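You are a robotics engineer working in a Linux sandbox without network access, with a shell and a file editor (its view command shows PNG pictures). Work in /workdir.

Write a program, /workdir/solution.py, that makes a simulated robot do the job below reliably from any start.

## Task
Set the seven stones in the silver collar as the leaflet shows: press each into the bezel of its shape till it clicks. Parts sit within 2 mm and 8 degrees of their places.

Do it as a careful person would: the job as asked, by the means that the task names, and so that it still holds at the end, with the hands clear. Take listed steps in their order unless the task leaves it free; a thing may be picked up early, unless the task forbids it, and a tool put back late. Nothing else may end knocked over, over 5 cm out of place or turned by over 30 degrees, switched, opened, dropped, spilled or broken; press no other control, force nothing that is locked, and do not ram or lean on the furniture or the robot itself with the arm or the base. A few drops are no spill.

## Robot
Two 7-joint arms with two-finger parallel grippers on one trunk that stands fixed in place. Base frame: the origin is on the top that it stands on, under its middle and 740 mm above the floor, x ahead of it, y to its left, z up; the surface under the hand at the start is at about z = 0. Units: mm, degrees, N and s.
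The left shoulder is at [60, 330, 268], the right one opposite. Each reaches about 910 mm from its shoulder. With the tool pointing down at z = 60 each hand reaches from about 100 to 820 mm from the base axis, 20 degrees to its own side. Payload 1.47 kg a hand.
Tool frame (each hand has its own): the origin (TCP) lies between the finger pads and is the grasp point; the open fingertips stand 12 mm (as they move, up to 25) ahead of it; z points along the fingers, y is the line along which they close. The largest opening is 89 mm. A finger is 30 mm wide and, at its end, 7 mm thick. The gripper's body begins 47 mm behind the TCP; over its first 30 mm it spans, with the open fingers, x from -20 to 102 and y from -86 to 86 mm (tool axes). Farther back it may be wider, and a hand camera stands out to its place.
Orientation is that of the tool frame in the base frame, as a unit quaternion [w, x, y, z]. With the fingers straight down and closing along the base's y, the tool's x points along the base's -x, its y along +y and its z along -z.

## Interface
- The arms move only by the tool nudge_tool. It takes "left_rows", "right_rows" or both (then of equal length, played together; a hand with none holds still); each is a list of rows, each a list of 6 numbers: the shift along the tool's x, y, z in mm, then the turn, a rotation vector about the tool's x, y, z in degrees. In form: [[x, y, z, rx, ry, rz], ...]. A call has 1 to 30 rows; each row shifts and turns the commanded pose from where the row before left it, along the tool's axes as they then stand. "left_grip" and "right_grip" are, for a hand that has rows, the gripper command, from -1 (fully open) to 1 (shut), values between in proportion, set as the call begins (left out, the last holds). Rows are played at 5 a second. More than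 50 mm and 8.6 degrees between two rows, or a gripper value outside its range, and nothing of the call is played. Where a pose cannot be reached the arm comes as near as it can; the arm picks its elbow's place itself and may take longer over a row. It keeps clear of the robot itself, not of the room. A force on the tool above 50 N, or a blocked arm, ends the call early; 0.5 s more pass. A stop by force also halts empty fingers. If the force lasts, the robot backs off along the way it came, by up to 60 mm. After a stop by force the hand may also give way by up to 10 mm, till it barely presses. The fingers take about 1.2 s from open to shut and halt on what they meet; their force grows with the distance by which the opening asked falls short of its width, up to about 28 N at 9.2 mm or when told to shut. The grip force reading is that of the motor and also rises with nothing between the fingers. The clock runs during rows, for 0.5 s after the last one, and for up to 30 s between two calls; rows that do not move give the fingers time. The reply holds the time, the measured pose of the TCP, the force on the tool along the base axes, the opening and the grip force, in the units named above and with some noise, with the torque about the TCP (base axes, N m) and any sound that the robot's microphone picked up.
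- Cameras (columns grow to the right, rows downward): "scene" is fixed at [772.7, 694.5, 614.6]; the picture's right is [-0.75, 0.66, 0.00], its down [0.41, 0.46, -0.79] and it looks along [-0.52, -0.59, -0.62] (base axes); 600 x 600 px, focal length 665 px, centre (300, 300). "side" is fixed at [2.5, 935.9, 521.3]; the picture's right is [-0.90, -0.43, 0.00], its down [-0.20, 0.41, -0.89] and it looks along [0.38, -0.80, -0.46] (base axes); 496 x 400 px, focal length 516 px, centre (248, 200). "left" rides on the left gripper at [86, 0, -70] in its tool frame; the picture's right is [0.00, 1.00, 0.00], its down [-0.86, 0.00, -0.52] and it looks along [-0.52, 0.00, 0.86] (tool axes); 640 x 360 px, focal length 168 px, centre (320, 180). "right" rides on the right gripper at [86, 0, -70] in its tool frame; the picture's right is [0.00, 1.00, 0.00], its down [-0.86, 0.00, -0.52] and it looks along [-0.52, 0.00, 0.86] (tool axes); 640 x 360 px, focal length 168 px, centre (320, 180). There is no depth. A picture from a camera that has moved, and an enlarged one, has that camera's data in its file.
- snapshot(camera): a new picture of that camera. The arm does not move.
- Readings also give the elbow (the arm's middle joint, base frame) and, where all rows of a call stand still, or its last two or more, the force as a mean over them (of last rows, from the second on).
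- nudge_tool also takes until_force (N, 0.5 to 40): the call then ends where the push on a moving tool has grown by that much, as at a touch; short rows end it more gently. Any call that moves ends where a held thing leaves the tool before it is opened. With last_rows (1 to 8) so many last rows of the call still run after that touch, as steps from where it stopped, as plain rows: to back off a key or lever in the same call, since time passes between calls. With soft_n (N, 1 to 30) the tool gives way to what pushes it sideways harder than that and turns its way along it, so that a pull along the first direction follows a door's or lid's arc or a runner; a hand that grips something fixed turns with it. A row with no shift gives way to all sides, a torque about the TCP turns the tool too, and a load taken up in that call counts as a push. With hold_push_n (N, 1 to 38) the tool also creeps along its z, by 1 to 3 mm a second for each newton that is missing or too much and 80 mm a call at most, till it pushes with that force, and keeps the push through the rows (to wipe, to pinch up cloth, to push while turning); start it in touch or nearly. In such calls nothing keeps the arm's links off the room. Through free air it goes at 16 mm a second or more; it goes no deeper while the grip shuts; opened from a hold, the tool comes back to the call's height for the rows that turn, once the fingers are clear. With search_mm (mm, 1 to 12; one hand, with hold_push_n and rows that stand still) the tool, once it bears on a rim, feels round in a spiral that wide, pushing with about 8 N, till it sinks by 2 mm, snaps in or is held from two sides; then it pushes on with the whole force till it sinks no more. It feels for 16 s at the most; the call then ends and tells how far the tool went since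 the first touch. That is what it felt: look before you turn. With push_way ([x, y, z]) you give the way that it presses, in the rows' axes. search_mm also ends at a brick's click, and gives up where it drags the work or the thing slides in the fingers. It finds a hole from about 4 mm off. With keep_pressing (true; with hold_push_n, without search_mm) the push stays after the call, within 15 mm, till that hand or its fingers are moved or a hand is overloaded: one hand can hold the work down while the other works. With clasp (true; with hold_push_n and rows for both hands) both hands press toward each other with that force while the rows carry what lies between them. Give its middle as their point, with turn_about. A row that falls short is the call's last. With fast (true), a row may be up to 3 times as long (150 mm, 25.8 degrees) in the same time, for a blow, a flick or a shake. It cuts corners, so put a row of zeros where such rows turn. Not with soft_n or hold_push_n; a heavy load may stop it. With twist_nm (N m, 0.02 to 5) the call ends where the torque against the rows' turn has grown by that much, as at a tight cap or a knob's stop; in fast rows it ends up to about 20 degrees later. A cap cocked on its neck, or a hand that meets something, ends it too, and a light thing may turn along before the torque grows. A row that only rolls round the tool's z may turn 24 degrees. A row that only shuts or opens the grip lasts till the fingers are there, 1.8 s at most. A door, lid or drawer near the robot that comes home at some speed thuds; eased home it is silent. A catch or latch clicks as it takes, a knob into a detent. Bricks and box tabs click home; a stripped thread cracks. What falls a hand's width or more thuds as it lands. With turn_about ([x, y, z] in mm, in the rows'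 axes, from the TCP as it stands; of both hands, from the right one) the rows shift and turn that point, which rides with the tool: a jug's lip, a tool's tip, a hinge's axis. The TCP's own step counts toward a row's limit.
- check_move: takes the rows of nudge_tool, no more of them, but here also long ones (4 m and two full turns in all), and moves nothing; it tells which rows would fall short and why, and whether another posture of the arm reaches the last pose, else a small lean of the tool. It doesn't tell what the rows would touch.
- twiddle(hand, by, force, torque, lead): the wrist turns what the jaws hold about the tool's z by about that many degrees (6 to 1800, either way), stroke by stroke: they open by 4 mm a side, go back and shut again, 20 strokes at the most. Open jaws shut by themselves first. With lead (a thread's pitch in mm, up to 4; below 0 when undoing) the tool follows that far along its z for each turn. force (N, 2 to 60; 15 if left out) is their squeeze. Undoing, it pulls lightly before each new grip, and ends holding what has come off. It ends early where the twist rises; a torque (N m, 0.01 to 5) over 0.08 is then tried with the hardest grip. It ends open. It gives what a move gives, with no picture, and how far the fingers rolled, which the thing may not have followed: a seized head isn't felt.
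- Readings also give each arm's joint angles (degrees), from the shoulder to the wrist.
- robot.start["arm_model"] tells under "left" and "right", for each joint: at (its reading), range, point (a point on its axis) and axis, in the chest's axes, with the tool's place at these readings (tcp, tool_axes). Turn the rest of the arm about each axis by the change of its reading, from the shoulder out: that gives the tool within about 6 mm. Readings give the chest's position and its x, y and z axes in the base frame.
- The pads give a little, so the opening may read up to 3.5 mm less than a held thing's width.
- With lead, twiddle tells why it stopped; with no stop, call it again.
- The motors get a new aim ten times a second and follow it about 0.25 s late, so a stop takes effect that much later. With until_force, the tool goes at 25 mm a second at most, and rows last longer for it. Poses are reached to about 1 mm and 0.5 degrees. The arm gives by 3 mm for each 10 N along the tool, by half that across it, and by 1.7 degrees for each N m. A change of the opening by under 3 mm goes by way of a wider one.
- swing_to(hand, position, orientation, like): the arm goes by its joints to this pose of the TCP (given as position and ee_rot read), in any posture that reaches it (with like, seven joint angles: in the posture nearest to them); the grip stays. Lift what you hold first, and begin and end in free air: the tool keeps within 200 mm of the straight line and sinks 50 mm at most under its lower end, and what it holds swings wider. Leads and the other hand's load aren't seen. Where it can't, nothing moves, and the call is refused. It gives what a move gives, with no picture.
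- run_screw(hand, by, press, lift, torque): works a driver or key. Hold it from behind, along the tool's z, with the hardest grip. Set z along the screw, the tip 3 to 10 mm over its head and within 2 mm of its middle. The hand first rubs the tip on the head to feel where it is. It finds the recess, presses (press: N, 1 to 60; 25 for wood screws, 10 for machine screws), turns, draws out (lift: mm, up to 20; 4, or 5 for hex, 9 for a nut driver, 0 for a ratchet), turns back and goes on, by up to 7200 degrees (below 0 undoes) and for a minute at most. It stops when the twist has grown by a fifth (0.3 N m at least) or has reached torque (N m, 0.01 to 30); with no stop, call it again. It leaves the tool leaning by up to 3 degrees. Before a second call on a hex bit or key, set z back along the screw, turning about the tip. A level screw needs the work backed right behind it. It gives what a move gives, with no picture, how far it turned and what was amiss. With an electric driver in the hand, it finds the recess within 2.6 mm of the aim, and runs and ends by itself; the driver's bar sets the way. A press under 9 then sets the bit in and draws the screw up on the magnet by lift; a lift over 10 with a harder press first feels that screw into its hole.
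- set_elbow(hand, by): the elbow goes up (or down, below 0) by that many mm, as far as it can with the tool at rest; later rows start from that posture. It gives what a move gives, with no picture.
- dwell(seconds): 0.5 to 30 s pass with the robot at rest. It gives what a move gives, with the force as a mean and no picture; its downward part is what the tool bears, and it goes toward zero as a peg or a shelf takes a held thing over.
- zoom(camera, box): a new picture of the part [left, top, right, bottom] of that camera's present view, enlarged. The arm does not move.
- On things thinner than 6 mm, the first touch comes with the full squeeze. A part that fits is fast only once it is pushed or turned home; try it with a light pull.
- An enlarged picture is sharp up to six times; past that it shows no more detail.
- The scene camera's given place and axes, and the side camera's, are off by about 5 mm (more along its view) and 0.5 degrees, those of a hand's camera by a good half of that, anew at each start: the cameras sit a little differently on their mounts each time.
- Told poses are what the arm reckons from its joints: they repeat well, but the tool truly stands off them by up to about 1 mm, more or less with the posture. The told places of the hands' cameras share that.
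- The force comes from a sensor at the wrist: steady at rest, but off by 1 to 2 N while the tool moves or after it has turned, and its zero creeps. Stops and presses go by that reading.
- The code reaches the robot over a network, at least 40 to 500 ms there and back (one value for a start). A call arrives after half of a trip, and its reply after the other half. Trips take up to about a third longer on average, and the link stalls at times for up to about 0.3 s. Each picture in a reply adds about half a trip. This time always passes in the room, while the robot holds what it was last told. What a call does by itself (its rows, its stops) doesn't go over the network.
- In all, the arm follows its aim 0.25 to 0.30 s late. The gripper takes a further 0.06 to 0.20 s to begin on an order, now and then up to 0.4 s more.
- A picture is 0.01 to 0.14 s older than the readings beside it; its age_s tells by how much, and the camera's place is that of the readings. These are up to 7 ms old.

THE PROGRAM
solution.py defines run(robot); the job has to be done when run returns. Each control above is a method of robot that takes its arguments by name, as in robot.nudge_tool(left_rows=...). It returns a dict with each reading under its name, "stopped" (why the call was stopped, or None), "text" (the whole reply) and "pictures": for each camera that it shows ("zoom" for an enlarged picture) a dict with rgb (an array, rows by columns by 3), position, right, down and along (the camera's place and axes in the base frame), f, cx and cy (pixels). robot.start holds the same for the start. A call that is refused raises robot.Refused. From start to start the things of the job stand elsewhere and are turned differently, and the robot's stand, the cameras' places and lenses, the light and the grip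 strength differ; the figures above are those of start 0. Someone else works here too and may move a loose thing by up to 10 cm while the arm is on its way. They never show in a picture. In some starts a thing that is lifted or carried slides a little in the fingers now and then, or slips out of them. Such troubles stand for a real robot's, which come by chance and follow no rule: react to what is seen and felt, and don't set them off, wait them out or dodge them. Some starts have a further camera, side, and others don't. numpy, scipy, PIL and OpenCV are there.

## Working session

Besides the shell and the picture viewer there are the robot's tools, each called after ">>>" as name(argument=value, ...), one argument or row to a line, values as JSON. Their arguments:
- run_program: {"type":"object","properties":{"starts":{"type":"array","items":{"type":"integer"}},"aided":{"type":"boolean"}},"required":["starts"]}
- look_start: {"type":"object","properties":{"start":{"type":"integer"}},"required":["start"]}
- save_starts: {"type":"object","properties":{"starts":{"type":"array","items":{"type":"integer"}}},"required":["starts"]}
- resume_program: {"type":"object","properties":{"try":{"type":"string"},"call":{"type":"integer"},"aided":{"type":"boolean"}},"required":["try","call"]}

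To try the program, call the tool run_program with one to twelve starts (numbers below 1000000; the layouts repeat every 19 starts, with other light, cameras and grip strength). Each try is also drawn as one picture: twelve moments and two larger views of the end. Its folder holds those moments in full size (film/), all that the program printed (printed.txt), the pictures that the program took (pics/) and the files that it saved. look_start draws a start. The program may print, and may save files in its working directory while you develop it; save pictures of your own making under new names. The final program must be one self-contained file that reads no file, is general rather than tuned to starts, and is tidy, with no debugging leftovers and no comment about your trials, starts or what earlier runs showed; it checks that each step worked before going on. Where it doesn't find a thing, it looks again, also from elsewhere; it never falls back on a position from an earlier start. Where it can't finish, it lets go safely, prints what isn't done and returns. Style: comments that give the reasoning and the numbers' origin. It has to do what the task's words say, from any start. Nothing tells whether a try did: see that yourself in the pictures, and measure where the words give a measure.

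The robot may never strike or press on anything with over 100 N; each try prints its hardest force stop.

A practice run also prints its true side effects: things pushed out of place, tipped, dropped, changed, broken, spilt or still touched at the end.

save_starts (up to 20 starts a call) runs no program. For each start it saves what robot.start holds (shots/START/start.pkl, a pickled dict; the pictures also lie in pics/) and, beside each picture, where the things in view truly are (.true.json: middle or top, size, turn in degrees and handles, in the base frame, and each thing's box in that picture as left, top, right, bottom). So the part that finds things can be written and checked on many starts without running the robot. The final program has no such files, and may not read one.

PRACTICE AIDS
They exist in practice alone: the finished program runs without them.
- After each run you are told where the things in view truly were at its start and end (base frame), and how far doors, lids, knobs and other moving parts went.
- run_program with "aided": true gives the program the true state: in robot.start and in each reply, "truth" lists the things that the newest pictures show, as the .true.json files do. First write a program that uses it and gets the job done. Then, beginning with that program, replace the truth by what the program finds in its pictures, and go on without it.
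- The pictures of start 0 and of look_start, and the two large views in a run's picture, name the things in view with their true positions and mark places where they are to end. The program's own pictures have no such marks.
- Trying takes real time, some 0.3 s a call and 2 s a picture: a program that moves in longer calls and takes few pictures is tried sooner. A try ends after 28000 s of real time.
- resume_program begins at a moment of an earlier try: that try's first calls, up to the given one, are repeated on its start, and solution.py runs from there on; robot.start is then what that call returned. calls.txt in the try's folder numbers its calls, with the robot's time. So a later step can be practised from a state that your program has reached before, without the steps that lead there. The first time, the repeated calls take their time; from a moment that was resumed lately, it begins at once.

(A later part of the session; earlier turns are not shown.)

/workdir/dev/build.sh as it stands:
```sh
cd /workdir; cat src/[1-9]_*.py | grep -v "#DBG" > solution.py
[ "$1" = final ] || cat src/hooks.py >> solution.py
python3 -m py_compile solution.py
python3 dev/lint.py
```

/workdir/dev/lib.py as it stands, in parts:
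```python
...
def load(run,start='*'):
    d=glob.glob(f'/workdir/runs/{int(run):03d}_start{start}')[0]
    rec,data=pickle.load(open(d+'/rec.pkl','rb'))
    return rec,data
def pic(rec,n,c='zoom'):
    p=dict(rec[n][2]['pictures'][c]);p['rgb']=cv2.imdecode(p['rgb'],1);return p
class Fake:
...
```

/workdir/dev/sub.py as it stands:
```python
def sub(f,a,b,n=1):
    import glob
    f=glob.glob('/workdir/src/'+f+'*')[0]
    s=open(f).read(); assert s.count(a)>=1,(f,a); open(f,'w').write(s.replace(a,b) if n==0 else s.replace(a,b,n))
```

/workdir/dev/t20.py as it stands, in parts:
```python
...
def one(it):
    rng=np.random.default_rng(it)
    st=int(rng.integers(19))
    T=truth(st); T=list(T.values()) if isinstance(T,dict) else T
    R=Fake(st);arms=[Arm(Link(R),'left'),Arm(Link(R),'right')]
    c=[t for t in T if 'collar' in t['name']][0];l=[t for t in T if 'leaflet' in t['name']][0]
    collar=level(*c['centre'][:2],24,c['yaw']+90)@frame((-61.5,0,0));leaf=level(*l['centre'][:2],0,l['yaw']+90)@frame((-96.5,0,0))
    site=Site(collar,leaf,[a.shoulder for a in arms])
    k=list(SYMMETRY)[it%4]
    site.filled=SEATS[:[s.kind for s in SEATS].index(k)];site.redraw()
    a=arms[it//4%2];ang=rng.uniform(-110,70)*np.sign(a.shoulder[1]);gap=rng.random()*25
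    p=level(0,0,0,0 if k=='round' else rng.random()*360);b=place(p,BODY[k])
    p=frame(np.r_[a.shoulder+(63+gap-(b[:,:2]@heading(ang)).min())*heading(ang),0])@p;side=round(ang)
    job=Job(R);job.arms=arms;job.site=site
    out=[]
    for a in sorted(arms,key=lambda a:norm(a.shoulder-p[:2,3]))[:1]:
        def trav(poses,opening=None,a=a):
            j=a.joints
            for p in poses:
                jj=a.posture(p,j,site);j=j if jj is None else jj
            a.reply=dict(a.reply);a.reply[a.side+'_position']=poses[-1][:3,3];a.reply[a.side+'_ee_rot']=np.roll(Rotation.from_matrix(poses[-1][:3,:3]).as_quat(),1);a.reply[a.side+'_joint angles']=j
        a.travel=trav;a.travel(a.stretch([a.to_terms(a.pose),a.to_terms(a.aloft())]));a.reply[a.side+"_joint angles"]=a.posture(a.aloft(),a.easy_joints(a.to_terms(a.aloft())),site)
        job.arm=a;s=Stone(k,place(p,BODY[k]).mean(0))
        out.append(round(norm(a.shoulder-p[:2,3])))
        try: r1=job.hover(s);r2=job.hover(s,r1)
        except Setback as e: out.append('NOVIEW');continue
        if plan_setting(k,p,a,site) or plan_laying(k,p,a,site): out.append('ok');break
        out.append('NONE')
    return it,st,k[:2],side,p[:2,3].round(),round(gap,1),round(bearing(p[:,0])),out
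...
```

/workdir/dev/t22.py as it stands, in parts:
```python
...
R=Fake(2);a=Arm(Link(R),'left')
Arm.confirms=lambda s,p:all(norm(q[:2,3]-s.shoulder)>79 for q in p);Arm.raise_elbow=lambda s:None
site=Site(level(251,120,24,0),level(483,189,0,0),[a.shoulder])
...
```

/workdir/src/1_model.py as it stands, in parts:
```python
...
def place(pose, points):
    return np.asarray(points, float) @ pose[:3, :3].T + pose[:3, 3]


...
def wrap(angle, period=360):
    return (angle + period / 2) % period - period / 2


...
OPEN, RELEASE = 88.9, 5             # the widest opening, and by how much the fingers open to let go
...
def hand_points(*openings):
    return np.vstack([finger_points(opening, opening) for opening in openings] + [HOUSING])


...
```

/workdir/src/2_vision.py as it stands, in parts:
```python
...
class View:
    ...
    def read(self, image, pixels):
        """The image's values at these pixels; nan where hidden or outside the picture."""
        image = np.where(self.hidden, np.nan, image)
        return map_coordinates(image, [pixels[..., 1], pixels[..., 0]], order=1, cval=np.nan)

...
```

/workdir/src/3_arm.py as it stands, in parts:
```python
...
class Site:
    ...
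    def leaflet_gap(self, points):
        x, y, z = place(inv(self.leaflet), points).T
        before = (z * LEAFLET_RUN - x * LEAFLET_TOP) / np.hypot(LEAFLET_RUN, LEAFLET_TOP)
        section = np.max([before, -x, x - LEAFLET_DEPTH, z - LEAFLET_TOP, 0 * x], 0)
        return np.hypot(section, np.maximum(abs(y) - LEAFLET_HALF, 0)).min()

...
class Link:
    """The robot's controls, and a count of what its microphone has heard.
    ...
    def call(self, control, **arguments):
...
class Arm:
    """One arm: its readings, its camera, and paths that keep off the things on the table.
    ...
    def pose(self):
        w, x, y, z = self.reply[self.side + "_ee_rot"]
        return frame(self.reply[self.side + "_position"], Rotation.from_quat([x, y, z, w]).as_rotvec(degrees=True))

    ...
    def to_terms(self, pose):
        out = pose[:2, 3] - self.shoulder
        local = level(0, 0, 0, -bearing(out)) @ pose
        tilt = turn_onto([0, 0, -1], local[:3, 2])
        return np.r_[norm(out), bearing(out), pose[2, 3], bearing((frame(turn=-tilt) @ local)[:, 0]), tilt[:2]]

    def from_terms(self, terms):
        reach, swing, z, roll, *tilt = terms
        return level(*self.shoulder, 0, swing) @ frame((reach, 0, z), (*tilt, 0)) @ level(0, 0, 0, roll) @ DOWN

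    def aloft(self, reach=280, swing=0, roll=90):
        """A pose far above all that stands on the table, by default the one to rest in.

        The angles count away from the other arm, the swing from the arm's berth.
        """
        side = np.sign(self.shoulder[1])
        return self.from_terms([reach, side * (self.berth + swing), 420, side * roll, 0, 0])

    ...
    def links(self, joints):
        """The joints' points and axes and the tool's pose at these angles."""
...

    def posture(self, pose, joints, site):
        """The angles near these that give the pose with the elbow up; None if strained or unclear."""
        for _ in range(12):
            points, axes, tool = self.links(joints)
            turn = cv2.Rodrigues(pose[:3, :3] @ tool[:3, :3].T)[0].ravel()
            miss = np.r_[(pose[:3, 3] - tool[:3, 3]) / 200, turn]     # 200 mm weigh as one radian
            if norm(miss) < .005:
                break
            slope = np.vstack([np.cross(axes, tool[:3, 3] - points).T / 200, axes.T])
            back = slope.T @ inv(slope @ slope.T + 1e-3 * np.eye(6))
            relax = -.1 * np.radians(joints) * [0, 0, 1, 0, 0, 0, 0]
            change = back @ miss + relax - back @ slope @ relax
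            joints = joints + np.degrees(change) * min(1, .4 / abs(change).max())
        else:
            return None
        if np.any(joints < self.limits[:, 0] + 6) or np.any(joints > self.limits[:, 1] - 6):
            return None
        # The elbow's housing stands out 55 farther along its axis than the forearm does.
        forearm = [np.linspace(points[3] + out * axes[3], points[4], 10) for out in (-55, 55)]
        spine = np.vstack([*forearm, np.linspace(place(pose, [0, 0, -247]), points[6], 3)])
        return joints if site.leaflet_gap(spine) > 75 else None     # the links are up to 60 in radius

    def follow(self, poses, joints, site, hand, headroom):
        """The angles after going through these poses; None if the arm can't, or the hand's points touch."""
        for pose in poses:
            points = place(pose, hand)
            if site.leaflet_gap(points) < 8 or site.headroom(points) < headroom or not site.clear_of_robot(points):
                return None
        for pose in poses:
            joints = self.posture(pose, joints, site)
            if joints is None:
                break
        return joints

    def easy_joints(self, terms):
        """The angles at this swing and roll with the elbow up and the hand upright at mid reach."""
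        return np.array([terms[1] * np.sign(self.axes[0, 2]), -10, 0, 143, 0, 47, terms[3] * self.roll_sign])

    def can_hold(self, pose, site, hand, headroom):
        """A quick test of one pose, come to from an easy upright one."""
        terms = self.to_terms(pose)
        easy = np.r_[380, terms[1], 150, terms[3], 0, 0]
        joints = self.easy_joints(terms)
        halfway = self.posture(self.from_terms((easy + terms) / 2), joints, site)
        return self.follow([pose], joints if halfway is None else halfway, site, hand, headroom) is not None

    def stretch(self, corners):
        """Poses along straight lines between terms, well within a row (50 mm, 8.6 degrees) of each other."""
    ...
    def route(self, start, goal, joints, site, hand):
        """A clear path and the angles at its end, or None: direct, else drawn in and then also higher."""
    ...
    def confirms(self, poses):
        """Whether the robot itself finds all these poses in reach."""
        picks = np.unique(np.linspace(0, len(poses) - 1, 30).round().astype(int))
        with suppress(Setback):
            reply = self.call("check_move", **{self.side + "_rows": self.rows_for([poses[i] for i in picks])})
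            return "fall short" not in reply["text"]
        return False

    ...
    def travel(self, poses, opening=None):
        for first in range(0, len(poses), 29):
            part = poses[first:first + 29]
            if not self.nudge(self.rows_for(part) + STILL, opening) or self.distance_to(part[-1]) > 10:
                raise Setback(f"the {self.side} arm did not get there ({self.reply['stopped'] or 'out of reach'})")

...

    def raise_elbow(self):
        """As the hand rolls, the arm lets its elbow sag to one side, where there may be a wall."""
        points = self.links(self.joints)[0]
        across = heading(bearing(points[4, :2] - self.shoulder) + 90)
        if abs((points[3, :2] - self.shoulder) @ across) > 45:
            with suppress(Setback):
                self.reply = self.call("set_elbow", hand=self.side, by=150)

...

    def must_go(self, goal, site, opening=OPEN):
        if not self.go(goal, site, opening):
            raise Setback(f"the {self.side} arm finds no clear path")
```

```bash
cd /workdir/dev; cp -r ../src ../src_bak26; cat > e1.py <<'E'
from sub import sub
sub('3','''    def posture(self, pose, joints, site):
        """The angles near these that give the pose with the elbow up; None if strained or unclear."""
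''','''    def best_twist(self, joints):
        """With no twist of the upper arm the elbow is on top; where there may be a wall, it is tipped
        inward. That takes opposite twists for an upper arm that leans back and one that leans ahead."""
        return 0 if self.berth else -np.clip(joints[1], -25, 10)

    def posture(self, pose, joints):
        """The angles near these that give the pose, tending to the best twist; None if near a stop."""
''')
sub('3','''            relax = -.1 * np.radians(joints) * [0, 0, 1, 0, 0, 0, 0]
''','''            relax = .1 * np.radians(self.best_twist(joints) - joints) * [0, 0, 1, 0, 0, 0, 0]
''')
sub('3','''        if np.any(joints < self.limits[:, 0] + 6) or np.any(joints > self.limits[:, 1] - 6):
            return None
        # The elbow's housing stands out 55 farther along its axis than the forearm does.
        forearm = [np.linspace(points[3] + out * axes[3], points[4], 10) for out in (-55, 55)]
        spine = np.vstack([*forearm, np.linspace(place(pose, [0, 0, -247]), points[6], 3)])
        return joints if site.leaflet_gap(spine) > 75 else None     # the links are up to 60 in radius
''','''        return joints if np.all((joints > self.limits[:, 0] + 6) & (joints < self.limits[:, 1] - 6)) else None

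    def spine(self, joints):
        """Points along the forearm and the wrist. The elbow's housing stands out 55 along its axis."""
        points, axes, tool = self.links(joints)
        forearm = [np.linspace(points[3] + out * axes[3], points[4], 10) for out in (-55, 55)]
        return np.vstack([*forearm, np.linspace(place(tool, [0, 0, -247]), points[6], 3)])
''')
sub('3','''            joints = self.posture(pose, joints, site)
            if joints is None:
                break
''','''            joints = self.posture(pose, joints)
            if joints is None or site.leaflet_gap(self.spine(joints)) < 75:     # the links are up to 60 in radius
                return None
''')
sub('3','''self.from_terms((easy + terms) / 2), joints, site)''','''self.from_terms((easy + terms) / 2), joints)''')
s=open('/workdir/src/3_arm.py').read()
i=s.index('    def raise_elbow');j=s.index('    def must_go')
s=s[:i]+'''    def take_posture(self, joints):
        with suppress(Setback):
            self.reply = self.call("swing_to", hand=self.side, position=self.reply[self.side + "_position"],
                                   orientation=self.reply[self.side + "_ee_rot"], like=joints.tolist())

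    def straighten(self, most=25):
        """As the hand rolls, the upper arm twists and the elbow sags aside. Mend that; over 25 degrees, the hand sways."""
        joints = self.joints
        twist = joints[2] + np.clip(self.best_twist(joints) - joints[2], -most, most)
        for _ in range(6):
            joints = self.posture(self.pose, np.r_[joints[:2], twist, joints[3:]])
            if joints is None:
                return
        if abs(self.spine(joints) - self.spine(self.joints)).max() > 20:
            self.take_posture(joints)

    def untwist(self):
        """Take the easy posture again; only for a hand that is aloft."""
        self.take_posture(self.easy_joints(self.to_terms(self.pose)))

    def cruise(self, poses, opening):
        for part in np.array_split(poses, len(poses) // 10 + 1):
            self.travel(list(part), opening)
            self.straighten()

    def soar(self, goal):
        """Go to a pose aloft while the room is still unknown: elbow up, then straight up."""
        self.straighten(90 if self.pose[2, 3] > 150 else 25)
        start = self.to_terms(self.pose)
        start[3] = self.roll_sign * self.joints[6] + wrap(start[3] - self.roll_sign * self.joints[6])
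        above = np.r_[start[:2], max(start[2], 360), start[3:]]
        self.cruise(self.stretch([start, above, self.to_terms(goal)]), OPEN)

    def go(self, goal, site, opening=OPEN):
        """Go there by a clear path. Returns False, with the hand unmoved, if there is none."""
        hand = self.grasp.points() if self.grasp else hand_points(opening)
        found = self.route(self.pose, goal, self.joints, site, hand)
        if found is None or not self.confirms(found[0]):
            return False
        self.cruise(found[0], None if self.grasp else opening)
        return True

'''+s[j:]
open('/workdir/src/3_arm.py','w').write(s)
E
python3 e1.py; sed -i 's/a.posture(p,j,site)/a.posture(p,j)/; s/a.easy_joints(a.to_terms(a.aloft())),site)/a.easy_joints(a.to_terms(a.aloft())))/' t2.py t16.py t17.py t20.py; grep -n "posture" t2.py t16.py t17.py t20.py | cut -c1-200
cat > t24.py <<'E'
# sway of the hand in a straightening, over recorded postures; and start postures
from lib import *
class Rb: pass
out=[]
for st in (1005,1009,1027):
    rec,data=load(26,st)
    R=Rb();R.start=dict(rec[0][2]);R.start['pictures']={c:pic(rec,0,c) for c in ('left','right')}
    for side in ('left','right'):
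      a=Arm(Link(R),side)
      def tp(j):
          m=a.links((j+a.joints)/2)[2];b=a.links(a.joints)[2];e=a.links(j)[2]
          out.append((*(m[:3,3]-(b[:3,3]+e[:3,3])/2),a.pose[2,3],*a.joints,*(j-a.joints)))
      a.take_posture=tp
      for n,(name,k,r) in enumerate(rec):
        if name=='nudge_tool' and side+'_rows' in k: a.reply=r;a.straighten()
out=np.array(out);print(len(out));print(out[np.argsort(-norm(out[:,:3],axis=1))[:8]].round());print(out[np.argsort(out[:,2])[:5]].round())
for st in range(19):
  for side in ('left','right'):
    a=Arm(Link(Fake(st)),side);r=[]
    a.take_posture=lambda j:r.append(j)
    a.straighten(90)
    if r:
        j=r[0];path=[a.spine(a.joints+(j-a.joints)*t) for t in np.linspace(0,1,7)]
        print(st,side[0],a.pose[2,3],a.joints.round(),j.round(),[round(abs(p[:,1]).max()) for p in path],(a.links((j+a.joints)/2)[2]-a.pose)[:3,3].round())
    else: print(st,side[0],a.pose[2,3],a.joints.round(),None)
E
python3 t24.py
```

```text
t2.py:34:                jj=a.posture(p,j);j=j if jj is None else jj
t2.py:36:        a.travel=trav;a.travel(a.stretch([a.to_terms(a.pose),a.to_terms(a.aloft())]));a.reply[a.side+"_joint angles"]=a.posture(a.aloft(),a.easy_joints(a.to_terms(a.aloft())))
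t16.py:26:                jj=a.posture(p,j);j=j if jj is None else jj
t16.py:28:        a.travel=trav;a.travel(a.stretch([a.to_terms(a.pose),a.to_terms(a.aloft())]));a.reply[a.side+"_joint angles"]=a.posture(a.aloft(),a.easy_joints(a.to_terms(a.aloft())))
t17.py:27:                jj=a.posture(p,j);j=j if jj is None else jj
t17.py:29:        a.travel=trav;a.travel(a.stretch([a.to_terms(a.pose),a.to_terms(a.aloft())]));a.reply[a.side+"_joint angles"]=a.posture(a.aloft(),a.easy_joints(a.to_terms(a.aloft())))
t20.py:26:                jj=a.posture(p,j);j=j if jj is None else jj
t20.py:28:        a.travel=trav;a.travel(a.stretch([a.to_terms(a.pose),a.to_terms(a.aloft())]));a.reply[a.side+"_joint angles"]=a.posture(a.aloft(),a.easy_joints(a.to_terms(a.aloft())))
399
[[ -5.   2.  -9.  80.   2.  56.  30.  68. -32.  51. -24.  15.  -4. -25.   1.  26.  -4. -13.]
 [ -5.   1.  -9.  80.   4.  55.  28.  67. -28.  54. -66.  15.  -4. -25.   1.  25.  -3. -12.]
 [ -5.   1.  -9.  80.   5.  54.  25.  68. -26.  50. -26.  15.  -3. -25.   1.  26.  -3. -12.]
 [ -4.   1.  -9.  80.   6.  54.  23.  68. -24.  49.   8.  15.  -3. -25.   1.  26.  -3. -12.]
 [ -4.  -1.  -9. 115.   9.  36.  40.  94. -26.  59. 130.  21.  -6. -27.   1.  18.  -4. -11.]
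 [ -4.  -0.  -8.  80.   9.  53.  16.  68. -16.  49.  47.  15.  -1. -24.   1.  24.  -1. -12.]
 [ -4.  -2.  -7.  54.  22.  43.  18.  87. -17.  53. -44.  19.  -2. -24.   1.  21.  -2. -12.]
 [ -4.  -2.  -7.  54.  22.  43.  18.  87. -17.  53. -44.  19.  -1. -24.   0.  21.  -1. -12.]]
[[ -5.   2.  -9.  80.   2.  56.  30.  68. -32.  51. -24.  15.  -4. -25.   1.  26.  -4. -13.]
 [ -5.   1.  -9.  80.   5.  54.  25.  68. -26.  50. -26.  15.  -3. -25.   1.  26.  -3. -12.]
 [ -5.   1.  -9.  80.   4.  55.  28.  67. -28.  54. -66.  15.  -4. -25.   1.  25.  -3. -12.]
 [ -4.   1.  -9.  80.   6.  54.  23.  68. -24.  49.   8.  15.  -3. -25.   1.  26.  -3. -12.]
 [ -4.  -1.  -9. 115.   9.  36.  40.  94. -26.  59. 130.  21.  -6. -27.   1.  18.  -4. -11.]]
0 l 330.1 [  62.  -30.  -24.  125.  -12.   82. -138.] [   4.  -28.   20.  125.   10.   82. -160.] [472, 461, 447, 430, 411, 390, 368] [-6.  4. 16.]
0 r 279.9 [  80.  -31.  -49.  126.  -23.   76. -139.] [  -3.  -20.   20.  127.    7.   72. -166.] [497, 484, 464, 439, 412, 386, 362] [-9. -6. 39.]
1 l 326.2 [  48.    8.    4.   91.   -0.   81. -128.] None
1 r 292.4 [-68. -23.  36. 124.  14.  75. 143.] [-52. -20.  24. 124.   8.  74. 148.] [492, 492, 492, 492, 492, 492, 492] [-0.  0.  2.]
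2 l 353.9 [  61.  -24.  -22.  118.   -9.   85. -139.] [   6.  -23.   20.  118.    8.   85. -155.] [446, 438, 428, 416, 401, 386, 369] [-5.  3. 13.]
2 r 363.2 [  65.  -28.  -25.  118.  -12.   88. -137.] [   4.  -27.   20.  119.    9.   87. -159.] [467, 458, 445, 429, 411, 390, 369] [-8. -5. 16.]
3 l 350.4 [  40.  -12.   -1.  110.   -0.   82. -141.] None
3 r 328.7 [  70.  -49.  -39.  129.  -29.   93. -140.] None
4 l 287.8 [  32.   -9.    8.  117.    1.   72. -140.] None
4 r 258.7 [  72.  -34.  -58.  126.  -29.   75. -153.] None
5 l 284.9 [  36.  -26.  -17.  131.   -8.   74. -157.] None
5 r 326.7 [  62.  -25.  -24.  123.  -10.   81. -138.] [   5.  -25.   21.  123.    9.   81. -157.] [453, 445, 433, 419, 403, 386, 367] [-5. -3. 14.]
6 l 363.2 [  48.  -15.   -9.  110.   -2.   85. -141.] [  20.  -15.   14.  110.    4.   85. -147.] [397, 394, 390, 386, 382, 378, 373] [-1.  1.  2.]
6 r 320.5 [  68.  -53.  -39.  131.  -30.   94. -140.] None
7 l 293.7 [  40.  -11.   -1.  118.   -0.   73. -141.] None
7 r 279.8 [-54. -35.  42. 131.  23.  78. 157.] [-35. -28.  27. 132.  13.  74. 166.] [340, 340, 340, 340, 340, 340, 340] [-1.  0.  3.]
8 l 358.6 [  67.  -42.  -36.  122.  -24.   93. -144.] None
8 r 334.6 [  36.  -10.    4.  110.    1.   80. -140.] None
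9 l 284.8 [  28.    6.   10.  101.   -1.   74. -142.] None
9 r 320.7 [-56. -39.  34. 129.  21.  85. 150.] [-45. -35.  27. 129.  15.  83. 156.] [376, 376, 376, 376, 376, 376, 376] [-1.  0.  1.]
10 l 294.4 [  40.  -12.   -1.  119.   -0.   73. -142.] None
10 r 349.4 [  61.  -35.  -24.  125.  -14.   88. -138.] [   2.  -33.   18.  126.   10.   87. -164.] [495, 482, 465, 444, 421, 395, 369] [-9. -5. 16.]
11 l 346.4 [  61.  -21.  -22.  117.   -8.   83. -139.] [  12.  -20.   18.  117.    6.   83. -152.] [432, 426, 418, 408, 398, 386, 373] [-4.  2. 10.]
11 r 273.6 [  75.  -41.  -46.  132.  -29.   80. -138.] None
12 l 346.6 [  62.  -31.  -24.  123.  -12.   86. -138.] [   3.  -30.   19.  123.    9.   85. -161.] [478, 467, 452, 434, 414, 392, 369] [-8.  4. 16.]
12 r 362.1 [  64.  -35.  -25.  123.  -14.   90. -138.] [   2.  -33.   17.  123.    9.   88. -164.] [496, 483, 466, 446, 422, 397, 371] [-10.  -5.  17.]
13 l 279.9 [  40.  -14.  -14.  122.   -4.   71. -153.] [   9.  -14.   13.  123.    3.   71. -159.] [402, 398, 394, 389, 383, 378, 372] [-0.  0.  3.]
13 r 285.1 [  82.  -26.  -50.  123.  -20.   76. -140.] [  -1.  -17.   20.  124.    6.   72. -163.] [476, 465, 449, 428, 405, 383, 363] [-7. -5. 35.]
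14 l 360.7 [  38.    2.    9.   94.   -0.   85. -133.] None
14 r 320.9 [-85. -15.  -4. 118.  -1.  78.  92.] [-106.  -16.   15.  117.    4.   78.   88.] [730, 730, 730, 730, 730, 730, 730] [0. 0. 2.]
15 l 275.5 [  29.   -2.    3.  112.    0.   71. -148.] None
15 r 331.0 [  70.  -53.  -39.  130.  -30.   96. -139.] None
16 l 285.9 [  39.  -15.  -14.  122.   -4.   72. -153.] [   8.  -15.   14.  122.    4.   72. -160.] [406, 401, 396, 390, 384, 378, 372] [-1.  0.  3.]
16 r 303.6 [  80.  -33.  -47.  124.  -24.   81. -138.] [  -4.  -22.   19.  125.    7.   76. -167.] [506, 493, 472, 445, 416, 387, 362] [-13.  -6.  40.]
17 l 362.2 [  70.  -30.  -29.  119.  -14.   88. -135.] [   5.  -27.   19.  119.    9.   87. -159.] [477, 468, 454, 437, 416, 394, 371] [-9.  6. 19.]
17 r 296.9 [  82.  -25.  -49.  120.  -19.   77. -140.] [   0.  -16.   20.  121.    6.   74. -162.] [469, 459, 444, 425, 403, 382, 363] [-7. -5. 34.]
18 l 363.9 [  26.    7.   12.   87.   -2.   86. -141.] None
18 r 317.8 [-71. -16.  53. 112.  13.  79. 158.] [-30. -10.  17. 112.   3.  77. 167.] [412, 411, 411, 412, 412, 412, 412] [-2.  1. 10.]
```

```bash
cd /workdir/dev; cat > e2.py <<'E'
from sub import sub
s=open('/workdir/src/3_arm.py').read()
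i=s.index('    def straighten');j=s.index('    def untwist')
s=s[:i]+'''    def straighten(self):
        """As the hand rolls, the upper arm twists and the elbow sags aside. Mend that, in
        steps of 15 degrees: the joints go straight there, so the hand sways, by up to 3."""
        for _ in range(5):
            joints = self.joints
            twist = joints[2] + np.clip(self.best_twist(joints) - joints[2], -15, 15)
            for _ in range(6):
                joints = self.posture(self.pose, np.r_[joints[:2], twist, joints[3:]])
                if joints is None:
                    return
            if norm(self.spine(joints) - self.spine(self.joints), axis=1).max() < 20:
                return
            self.take_posture(joints)

'''+s[j:]
s=s.replace("self.straighten(90 if self.pose[2, 3] > 150 else 25)","self.straighten()")
open('/workdir/src/3_arm.py','w').write(s)
E
python3 e2.py; cat > t24.py <<'E'
from lib import *
for st in range(19):
  for side in ('left','right'):
    a=Arm(Link(Fake(st)),side);r=[];j0=a.joints
    if st==0: print(a.limits.T)
    def tp(j): a.reply=dict(a.reply);a.reply[side+'_joint angles']=j;r.append(j)
    a.take_posture=tp
    a.straighten()
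    print(st,side[0],j0.round(),a.joints.round(),len(r),round(abs(a.spine(j0)[[0,10],1]).max()),round(abs(a.spine(a.joints)[[0,10],1]).max()))
E
python3 t24.py; sed -i 's/Arm.raise_elbow=/Arm.straighten=/' t2.py t16.py t17.py t20.py t22.py; time python3 t2.py | tail -25
```

```text
[[-175. -116. -175.   -3. -175.  -95. -175.]
 [ 175.  118.  175.  181.  175.  178.  175.]]
0 l [  62.  -30.  -24.  125.  -12.   82. -138.] [   4.  -28.   20.  125.    9.   82. -159.] 3 472 370
[[-175. -116. -175.   -3. -175.  -95. -175.]
 [ 175.  118.  175.  181.  175.  178.  175.]]
0 r [  80.  -31.  -49.  126.  -23.   76. -139.] [   1.  -19.   17.  127.    6.   72. -165.] 4 497 368
1 l [  48.    8.    4.   91.   -0.   81. -128.] [  48.    8.    4.   91.   -0.   81. -128.] 0 292 292
1 r [-68. -23.  36. 124.  14.  75. 143.] [-52. -20.  24. 124.   8.  74. 148.] 1 293 322
2 l [  61.  -24.  -22.  118.   -9.   85. -139.] [   5.  -24.   21.  118.    8.   85. -156.] 3 446 367
2 r [  65.  -28.  -25.  118.  -12.   88. -137.] [   5.  -27.   19.  119.    9.   87. -158.] 3 467 370
3 l [  40.  -12.   -1.  110.   -0.   82. -141.] [  40.  -12.   -1.  110.   -0.   82. -141.] 0 381 381
3 r [  70.  -49.  -39.  129.  -29.   93. -140.] [  21.  -34.   -9.  131.   -5.   83. -166.] 2 562 434
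4 l [  32.   -9.    8.  117.    1.   72. -140.] [  32.   -9.    8.  117.    1.   72. -140.] 0 363 363
4 r [  72.  -34.  -58.  126.  -29.   75. -153.] [  45.  -21.  -39.  128.  -13.   69. -167.] 1 524 453
5 l [  36.  -26.  -17.  131.   -8.   74. -157.] [  16.  -25.   -1.  131.   -0.   73. -164.] 1 443 404
5 r [  62.  -25.  -24.  123.  -10.   81. -138.] [   4.  -25.   22.  123.    9.   81. -157.] 3 453 366
6 l [  48.  -15.   -9.  110.   -2.   85. -141.] [  30.  -15.    6.  110.    1.   85. -145.] 1 397 382
6 r [  68.  -53.  -39.  131.  -30.   94. -140.] [  20.  -37.  -10.  134.   -6.   83. -167.] 2 571 438
7 l [  40.  -11.   -1.  118.   -0.   73. -141.] [  40.  -11.   -1.  118.   -0.   73. -141.] 0 376 376
7 r [-54. -35.  42. 131.  23.  78. 157.] [-37. -29.  29. 132.  14.  74. 165.] 1 247 302
8 l [  67.  -42.  -36.  122.  -24.   93. -144.] [  16.  -31.   -4.  124.   -2.   87. -167.] 2 534 417
8 r [  36.  -10.    4.  110.    1.   80. -140.] [  36.  -10.    4.  110.    1.   80. -140.] 0 368 368
9 l [  28.    6.   10.  101.   -1.   74. -142.] [  28.    6.   10.  101.   -1.   74. -142.] 0 327 327
9 r [-56. -39.  34. 129.  21.  85. 150.] [-45. -35.  27. 129.  15.  83. 156.] 1 235 271
10 l [  40.  -12.   -1.  119.   -0.   73. -142.] [  40.  -12.   -1.  119.   -0.   73. -142.] 0 381 381
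10 r [  61.  -35.  -24.  125.  -14.   88. -138.] [  -2.  -34.   20.  126.   11.   87. -166.] 3 495 359
11 l [  61.  -21.  -22.  117.   -8.   83. -139.] [  22.  -19.   10.  117.    3.   82. -149.] 2 432 386
11 r [  75.  -41.  -46.  132.  -29.   80. -138.] [   8.  -26.    5.  134.    2.   72. -168.] 3 539 391
12 l [  62.  -31.  -24.  123.  -12.   86. -138.] [   0.  -30.   21.  123.   11.   85. -162.] 3 478 362
12 r [  64.  -35.  -25.  123.  -14.   90. -138.] [  -8.  -35.   24.  123.   13.   90. -168.] 4 496 344
13 l [  40.  -14.  -14.  122.   -4.   71. -153.] [  40.  -14.  -14.  122.   -4.   71. -153.] 0 402 402
13 r [  82.  -26.  -50.  123.  -20.   76. -140.] [   5.  -16.   15.  124.    4.   72. -161.] 4 476 371
14 l [  38.    2.    9.   94.   -0.   85. -133.] [  38.    2.    9.   94.   -0.   85. -133.] 0 324 324
14 r [-85. -15.  -4. 118.  -1.  78.  92.] [-102.  -16.   11.  117.    3.   78.   88.] 1 305 304
15 l [  29.   -2.    3.  112.    0.   71. -148.] [  29.   -2.    3.  112.    0.   71. -148.] 0 355 355
15 r [  70.  -53.  -39.  130.  -30.   96. -139.] [  20.  -36.  -10.  132.   -6.   84. -167.] 2 572 438
16 l [  39.  -15.  -14.  122.   -4.   72. -153.] [  23.  -14.    1.  122.    0.   72. -157.] 1 406 388
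16 r [  80.  -33.  -47.  124.  -24.   81. -138.] [  -0.  -21.   16.  125.    6.   76. -166.] 4 506 368
17 l [  70.  -30.  -29.  119.  -14.   88. -135.] [   5.  -27.   19.  119.    8.   87. -159.] 3 477 372
17 r [  82.  -25.  -49.  120.  -19.   77. -140.] [  20.  -15.    3.  121.    1.   74. -158.] 3 469 387
18 l [  26.    7.   12.   87.   -2.   86. -141.] [  26.    7.   12.   87.   -2.   86. -141.] 0 325 325
18 r [-71. -16.  53. 112.  13.  79. 158.] [-51. -12.  36. 112.   7.  78. 163.] 1 318 350
0 te set l0 0.1s | ov set l0 0.1s | ov set l0 0.1s | sq LAY l35 1.8s | sq set l0 0.1s | ro LAY l10 2.1s | ro LAY l5 2.1s
1 te LAY l10 1.9s | ov LAY l0 2.2s | ov set l0 0.1s | sq LAY l30 2.0s | sq LAY l20 2.2s | ro LAY l10 2.1s | ro set l0 0.1s
2 te set l0 0.1s | ov LAY l25 2.0s | ov set l0 0.1s | sq LAY l30 2.0s | sq set l0 0.1s | ro LAY l35 1.9s | ro LAY l15 2.3s
3 te set l0 0.1s | ov LAY l10 2.2s | ov set l0 0.1s | sq set l0 0.1s | sq LAY l15 2.1s | ro LAY l10 2.2s | ro LAY l20 2.1s
4 te LAY l10 1.9s | ov set l0 0.1s | ov LAY l0 2.3s | sq set l0 0.1s | sq set l0 0.1s | ro set l0 0.1s | ro LAY l20 2.1s
5 te set l0 0.1s | ov set l0 0.1s | ov set l0 0.1s | sq LAY l25 1.9s | sq set l0 0.1s | ro set l0 0.1s | ro LAY l20 2.0s
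6 te set l0 0.1s | ov set l0 0.1s | ov LAY l10 2.1s | sq set l0 0.1s | sq set l0 0.1s | ro set l0 0.1s | ro set l0 0.1s
7 te set l0 0.1s | ov set l0 0.1s | ov LAY l30 2.2s | sq LAY l35 1.9s | sq set l0 0.1s | ro set l0 0.1s | ro set l0 0.1s
8 te LAY l15 2.0s | ov set l0 0.1s | ov LAY l0 2.2s | sq LAY l10 2.3s | sq LAY l5 2.6s | ro set l0 0.1s | ro set l0 0.1s
9 te LAY l15 1.9s | ov set l0 0.1s | ov set l0 0.1s | sq set l0 0.1s | sq set l0 0.1s | ro LAY l5 2.4s | ro set l0 0.1s
10 te set l0 0.1s | ov LAY l30 2.2s | ov set l0 0.1s | sq LAY l10 2.2s | sq LAY l5 2.2s | ro set l0 0.1s | ro set l0 0.1s
11 te set l0 0.1s | ov set l0 0.1s | ov set l0 0.1s | sq set l0 0.1s | sq set l0 0.1s | ro set l0 0.1s | ro set l0 0.2s
12 te set l0 0.1s | ov LAY l0 2.3s | ov LAY l20 2.2s | sq LAY l15 2.1s | sq set l0 0.1s | ro LAY l15 2.3s | ro set l0 0.1s
13 te set l0 0.1s | ov set l0 0.1s | ov set l0 0.1s | sq set l0 0.1s | sq set l0 0.1s | ro set l0 0.1s | ro set l0 0.1s
14 te LAY l5 1.9s | ov LAY l10 2.2s | ov set l0 0.1s | sq LAY l35 2.0s | sq LAY l10 2.1s | ro set l0 0.1s | ro LAY l5 2.2s
15 te set l0 0.1s | ov LAY l10 2.2s | ov set l0 0.1s | sq set l0 0.1s | sq set l0 0.1s | ro LAY l10 2.3s | ro set l0 0.1s
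16 te set l0 0.1s | ov set l0 0.1s | ov set l0 0.1s | sq set l0 0.1s | sq set l0 0.1s | ro set l0 0.1s | ro LAY l30 2.1s
17 te LAY l5 2.0s | ov set l0 0.1s | ov set l0 0.1s | sq set l0 0.1s | sq LAY l20 2.0s | ro set l0 0.1s | ro LAY l25 2.2s
18 te LAY l0 1.9s | ov LAY l25 2.2s | ov set l0 0.1s | sq set l0 0.1s | sq LAY l25 2.1s | ro set l0 0.1s | ro LAY l30 2.1s
real	2m1.282s
user	2m0.953s
sys	0m0.323s
```

```bash
cd /workdir; bash dev/build.sh; python3 -c "
print([(s,s%19) for s in (1005,1024,1043,1062,1006,1025,1044,1030,1031,1032,1033,1040)])"
```

```text
[(1005, 17), (1024, 17), (1043, 17), (1062, 17), (1006, 18), (1025, 18), (1044, 18), (1030, 4), (1031, 5), (1032, 6), (1033, 7), (1040, 14)]
```

>>> run_program(
  starts=[1005,1024,1043,1062,1044,1030,1031,1032],
  aided=true,
)

```text
start 1005: the program ran to its end; ended at 538 s after 427 calls; force stops 0; side effects: none; picture: runs/028_start1005/film.png
truly, at the start (base frame, mm): teardrop stone middle [190.0, 146.0, 6.0], turned -20.0 degrees; oval stone middle [729.0, -83.0, 6.0], turned 177.0 degrees; oval stone middle [346.0, 204.0, 6.0], turned -16.0 degrees; square stone middle [467.0, 131.0, 6.0], turned -64.0 degrees; square stone middle [227.0, -122.0, 9.0], turned 57.0 degrees; round stone middle [727.0, 168.0, 6.0], turned 173.0 degrees; round stone middle [800.0, -13.0, 11.0], turned -88.0 degrees; silver collar middle [520.0, -13.0, 25.0], turned 180.0 degrees; leaflet middle [614.0, -243.0, 133.0], turned -175.0 degrees; beige stone mat middle [291.0, -44.0, 3.0], turned -170.0 degrees; beige stone mat middle [733.0, 44.0, 3.0], turned -174.0 degrees
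truly, at the end (base frame, mm): teardrop stone middle [522.0, 54.0, 31.0], turned 178.0 degrees; oval stone middle [563.0, 40.0, 31.0], turned 180.0 degrees; oval stone middle [481.0, 41.0, 31.0], turned 0.0 degrees; square stone middle [455.0, 13.0, 31.0], turned -1.0 degrees; square stone middle [589.0, 12.0, 31.0], turned 90.0 degrees; round stone middle [598.0, -20.0, 31.0], turned 142.0 degrees; round stone middle [445.0, -19.0, 31.0], turned -74.0 degrees; leaflet middle [614.0, -243.0, 133.0], turned -175.0 degrees
All seven stones are set.

start 1024: the program ran to its end; ended at 677 s after 546 calls; force stops 0; side effects: none; picture: runs/028_start1024/film.png
truly, at the start (base frame, mm): teardrop stone middle [190.0, 146.0, 6.0], turned -20.0 degrees; oval stone middle [729.0, -83.0, 6.0], turned 177.0 degrees; oval stone middle [346.0, 204.0, 6.0], turned -16.0 degrees; square stone middle [467.0, 131.0, 6.0], turned -64.0 degrees; square stone middle [227.0, -122.0, 9.0], turned 57.0 degrees; round stone middle [727.0, 168.0, 6.0], turned 173.0 degrees; round stone middle [800.0, -13.0, 11.0], turned -88.0 degrees; beige stone mat middle [291.0, -44.0, 3.0], turned -170.0 degrees; silver collar middle [520.0, -13.0, 25.0], turned 180.0 degrees; leaflet middle [614.0, -243.0, 133.0], turned -175.0 degrees
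truly, at the end (base frame, mm): teardrop stone middle [521.0, 54.0, 31.0], turned 179.0 degrees; oval stone middle [562.0, 40.0, 31.0], turned -179.0 degrees; oval stone middle [480.0, 40.0, 31.0], turned 0.0 degrees; square stone middle [454.0, 12.0, 31.0], turned 0.0 degrees; square stone middle [588.0, 12.0, 31.0], turned 90.0 degrees; round stone middle [445.0, -20.0, 31.0], turned 150.0 degrees; round stone middle [597.0, -20.0, 31.0], turned -88.0 degrees; leaflet middle [614.0, -243.0, 133.0], turned -175.0 degrees
Trying again: the right arm touched something.
Trying again: the right arm touched something.
Trying again: the right arm touched something.
Trying again: the right arm touched something.
Trying again: the round stone is no longer in the fingers.
Trying again: the round stone is not where it was expected.
All seven stones are set.

start 1043: the program ran to its end; ended at 592 s after 487 calls; force stops 0; side effects: none; picture: runs/028_start1043/film.png
truly, at the start (base frame, mm): teardrop stone middle [190.0, 146.0, 6.0], turned -20.0 degrees; oval stone middle [729.0, -83.0, 6.0], turned 177.0 degrees; oval stone middle [346.0, 204.0, 6.0], turned -16.0 degrees; square stone middle [467.0, 131.0, 6.0], turned -64.0 degrees; square stone middle [227.0, -122.0, 9.0], turned 57.0 degrees; round stone middle [727.0, 168.0, 6.0], turned 173.0 degrees; round stone middle [800.0, -13.0, 11.0], turned -88.0 degrees; leaflet middle [614.0, -243.0, 133.0], turned -175.0 degrees; silver collar middle [520.0, -13.0, 25.0], turned 180.0 degrees; beige stone mat middle [291.0, -44.0, 3.0], turned -170.0 degrees
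truly, at the end (base frame, mm): teardrop stone middle [523.0, 54.0, 31.0], turned 177.0 degrees; oval stone middle [564.0, 39.0, 31.0], turned 179.0 degrees; oval stone middle [482.0, 41.0, 31.0], turned 2.0 degrees; square stone middle [455.0, 14.0, 31.0], turned -1.0 degrees; square stone middle [589.0, 11.0, 31.0], turned -1.0 degrees; round stone middle [598.0, -21.0, 31.0], turned 130.0 degrees; round stone middle [445.0, -18.0, 31.0], turned -75.0 degrees; leaflet middle [614.0, -243.0, 133.0], turned -175.0 degrees
Trying again: the oval stone is no longer in the fingers.
Trying again: the oval stone is no longer in the fingers.
Trying again: the right arm touched something.
Trying again: the right arm touched something.
Trying again: the right arm touched something.
Trying again: the right arm touched something.
Trying again: the right arm touched something.
Trying again: the round stone is no longer in the fingers.
Trying again: the round stone is not where it was expected.
All seven stones are set.

start 1062: the program ran to its end; ended at 649 s after 431 calls; force stops 0; side effects: none; picture: runs/028_start1062/film.png
truly, at the start (base frame, mm): teardrop stone middle [190.0, 146.0, 6.0], turned -20.0 degrees; oval stone middle [729.0, -83.0, 6.0], turned 177.0 degrees; oval stone middle [346.0, 204.0, 6.0], turned -16.0 degrees; square stone middle [467.0, 131.0, 6.0], turned -64.0 degrees; square stone middle [227.0, -122.0, 9.0], turned 57.0 degrees; round stone middle [727.0, 168.0, 6.0], turned 173.0 degrees; round stone middle [800.0, -13.0, 11.0], turned -88.0 degrees; beige stone mat middle [291.0, -44.0, 3.0], turned -170.0 degrees; silver collar middle [520.0, -13.0, 25.0], turned 180.0 degrees; leaflet middle [614.0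, -243.0, 133.0], turned -175.0 degrees
truly, at the end (base frame, mm): teardrop stone middle [522.0, 54.0, 31.0], turned 178.0 degrees; oval stone middle [563.0, 40.0, 31.0], turned 179.0 degrees; oval stone middle [481.0, 41.0, 31.0], turned -1.0 degrees; square stone middle [455.0, 14.0, 31.0], turned 0.0 degrees; square stone middle [589.0, 12.0, 31.0], turned 88.0 degrees; round stone middle [597.0, -20.0, 31.0], turned 144.0 degrees; round stone middle [445.0, -18.0, 31.0], turned -75.0 degrees; leaflet middle [614.0, -243.0, 133.0], turned -175.0 degrees
Trying again: the teardrop stone is no longer in the fingers.
Trying again: the teardrop stone is not where it was expected.
All seven stones are set.

start 1044: the program ran to its end; ended at 539 s after 430 calls; force stops 0; side effects: none; picture: runs/028_start1044/film.png
truly, at the start (base frame, mm): teardrop stone middle [438.0, -283.0, 6.0], turned 110.0 degrees; oval stone middle [208.0, 284.0, 6.0], turned 6.0 degrees; oval stone middle [334.0, -385.0, 6.0], turned 69.0 degrees; square stone middle [417.0, 240.0, 11.0], turned -39.0 degrees; square stone middle [368.0, -182.0, 11.0], turned -177.0 degrees; round stone middle [350.0, 184.0, 11.0], turned 124.0 degrees; round stone middle [122.0, 214.0, 6.0], turned -146.0 degrees; leaflet middle [603.0, -128.0, 133.0], turned -97.0 degrees; silver collar middle [363.0, -30.0, 25.0], turned -90.0 degrees; beige stone mat middle [357.0, 180.0, 3.0], turned -93.0 degrees; beige stone mat middle [305.0, -243.0, 3.0], turned -102.0 degrees
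truly, at the end (base frame, mm): teardrop stone middle [296.0, -30.0, 31.0], turned -89.0 degrees; oval stone middle [310.0, 11.0, 31.0], turned 91.0 degrees; oval stone middle [310.0, -71.0, 31.0], turned 90.0 degrees; square stone middle [338.0, 37.0, 31.0], turned -91.0 degrees; square stone middle [338.0, -97.0, 31.0], turned 179.0 degrees; round stone middle [370.0, 46.0, 31.0], turned 154.0 degrees; round stone middle [370.0, -107.0, 31.0], turned -131.0 degrees
All seven stones are set.

start 1030: the program ran to its end; ended at 746 s after 611 calls; force stops 0; side effects: none; picture: runs/028_start1030/film.png
truly, at the start (base frame, mm): teardrop stone middle [129.0, -139.0, 6.0], turned -151.0 degrees; oval stone middle [149.0, -76.0, 6.0], turned -108.0 degrees; oval stone middle [229.0, -102.0, 6.0], turned -157.0 degrees; square stone middle [372.0, 130.0, 6.0], turned 34.0 degrees; square stone middle [481.0, -319.0, 6.0], turned -151.0 degrees; round stone middle [427.0, 175.0, 6.0], turned 128.0 degrees; round stone middle [219.0, 291.0, 11.0], turned -91.0 degrees; beige stone mat middle [340.0, -265.0, 3.0], turned -90.0 degrees; silver collar middle [363.0, -30.0, 25.0], turned -90.0 degrees; leaflet middle [629.0, -44.0, 133.0], turned -89.0 degrees; beige stone mat middle [260.0, 244.0, 3.0], turned -98.0 degrees
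truly, at the end (base frame, mm): teardrop stone middle [297.0, -30.0, 31.0], turned -91.0 degrees; oval stone middle [311.0, 10.0, 31.0], turned -90.0 degrees; oval stone middle [311.0, -71.0, 31.0], turned -89.0 degrees; square stone middle [338.0, 37.0, 31.0], turned 90.0 degrees; square stone middle [339.0, -97.0, 31.0], turned -90.0 degrees; round stone middle [370.0, 46.0, 31.0], turned 159.0 degrees; round stone middle [371.0, -106.0, 31.0], turned 165.0 degrees
Trying again: the square stone is not where it was expected.
Trying again: the square stone is no longer in the fingers.
Trying again: the round stone is no longer in the fingers.
Trying again: the round stone's outline is unclear.
Trying again: the round stone does not tip over.
Trying again: the round stone's outline is unclear.
Trying again: the round stone sits badly in the fingers.
Trying again: the round stone is not where it was expected.
Trying again: the round stone is not where it was expected.
All seven stones are set.

start 1031: the program ran to its end; ended at 458 s after 370 calls; force stops 0; side effects: none; picture: runs/028_start1031/film.png
truly, at the start (base frame, mm): teardrop stone middle [166.0, -27.0, 6.0], turned -24.0 degrees; oval stone middle [490.0, 323.0, 11.0], turned 104.0 degrees; oval stone middle [461.0, -137.0, 6.0], turned -130.0 degrees; square stone middle [150.0, 217.0, 6.0], turned 100.0 degrees; square stone middle [337.0, -127.0, 11.0], turned -33.0 degrees; round stone middle [372.0, 447.0, 6.0], turned -143.0 degrees; round stone middle [361.0, 315.0, 9.0], turned 130.0 degrees; beige stone mat middle [336.0, -173.0, 3.0], turned -87.0 degrees; leaflet middle [630.0, -36.0, 133.0], turned -89.0 degrees; silver collar middle [363.0, 70.0, 25.0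], turned -90.0 degrees; beige stone mat middle [446.0, 310.0, 3.0], turned -119.0 degrees
truly, at the end (base frame, mm): teardrop stone middle [297.0, 71.0, 31.0], turned -90.0 degrees; oval stone middle [311.0, 111.0, 31.0], turned 91.0 degrees; oval stone middle [311.0, 30.0, 31.0], turned -89.0 degrees; square stone middle [338.0, 138.0, 31.0], turned 91.0 degrees; square stone middle [339.0, 4.0, 31.0], turned -1.0 degrees; round stone middle [370.0, 147.0, 31.0], turned -158.0 degrees; round stone middle [370.0, -6.0, 31.0], turned 118.0 degrees
All seven stones are set.

start 1032: the program ran to its end; ended at 453 s after 350 calls; force stops 0; side effects: none; picture: runs/028_start1032/film.png
truly, at the start (base frame, mm): teardrop stone middle [316.0, -231.0, 11.0], turned 132.0 degrees; oval stone middle [169.0, 54.0, 6.0], turned 155.0 degrees; oval stone middle [139.0, -146.0, 6.0], turned -40.0 degrees; square stone middle [453.0, 218.0, 6.0], turned -53.0 degrees; square stone middle [412.0, -350.0, 6.0], turned 17.0 degrees; round stone middle [202.0, 133.0, 6.0], turned 13.0 degrees; round stone middle [446.0, 271.0, 6.0], turned 93.0 degrees; beige stone mat middle [359.0, -206.0, 3.0], turned -93.0 degrees; silver collar middle [363.0, 20.0, 25.0], turned -90.0 degrees; leaflet middle [612.0, 54.0, 133.0], turned -84.0 degrees; beige stone mat middle [340.0, 255.0, 3.0], turned -90.0 degrees
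truly, at the end (base frame, mm): teardrop stone middle [297.0, 20.0, 31.0], turned -89.0 degrees; oval stone middle [311.0, 61.0, 31.0], turned -90.0 degrees; oval stone middle [311.0, -21.0, 31.0], turned -90.0 degrees; square stone middle [339.0, 87.0, 31.0], turned 0.0 degrees; square stone middle [338.0, -47.0, 31.0], turned 91.0 degrees; round stone middle [370.0, -56.0, 31.0], turned 29.0 degrees; round stone middle [371.0, 96.0, 31.0], turned 78.0 degrees
All seven stones are set.
```

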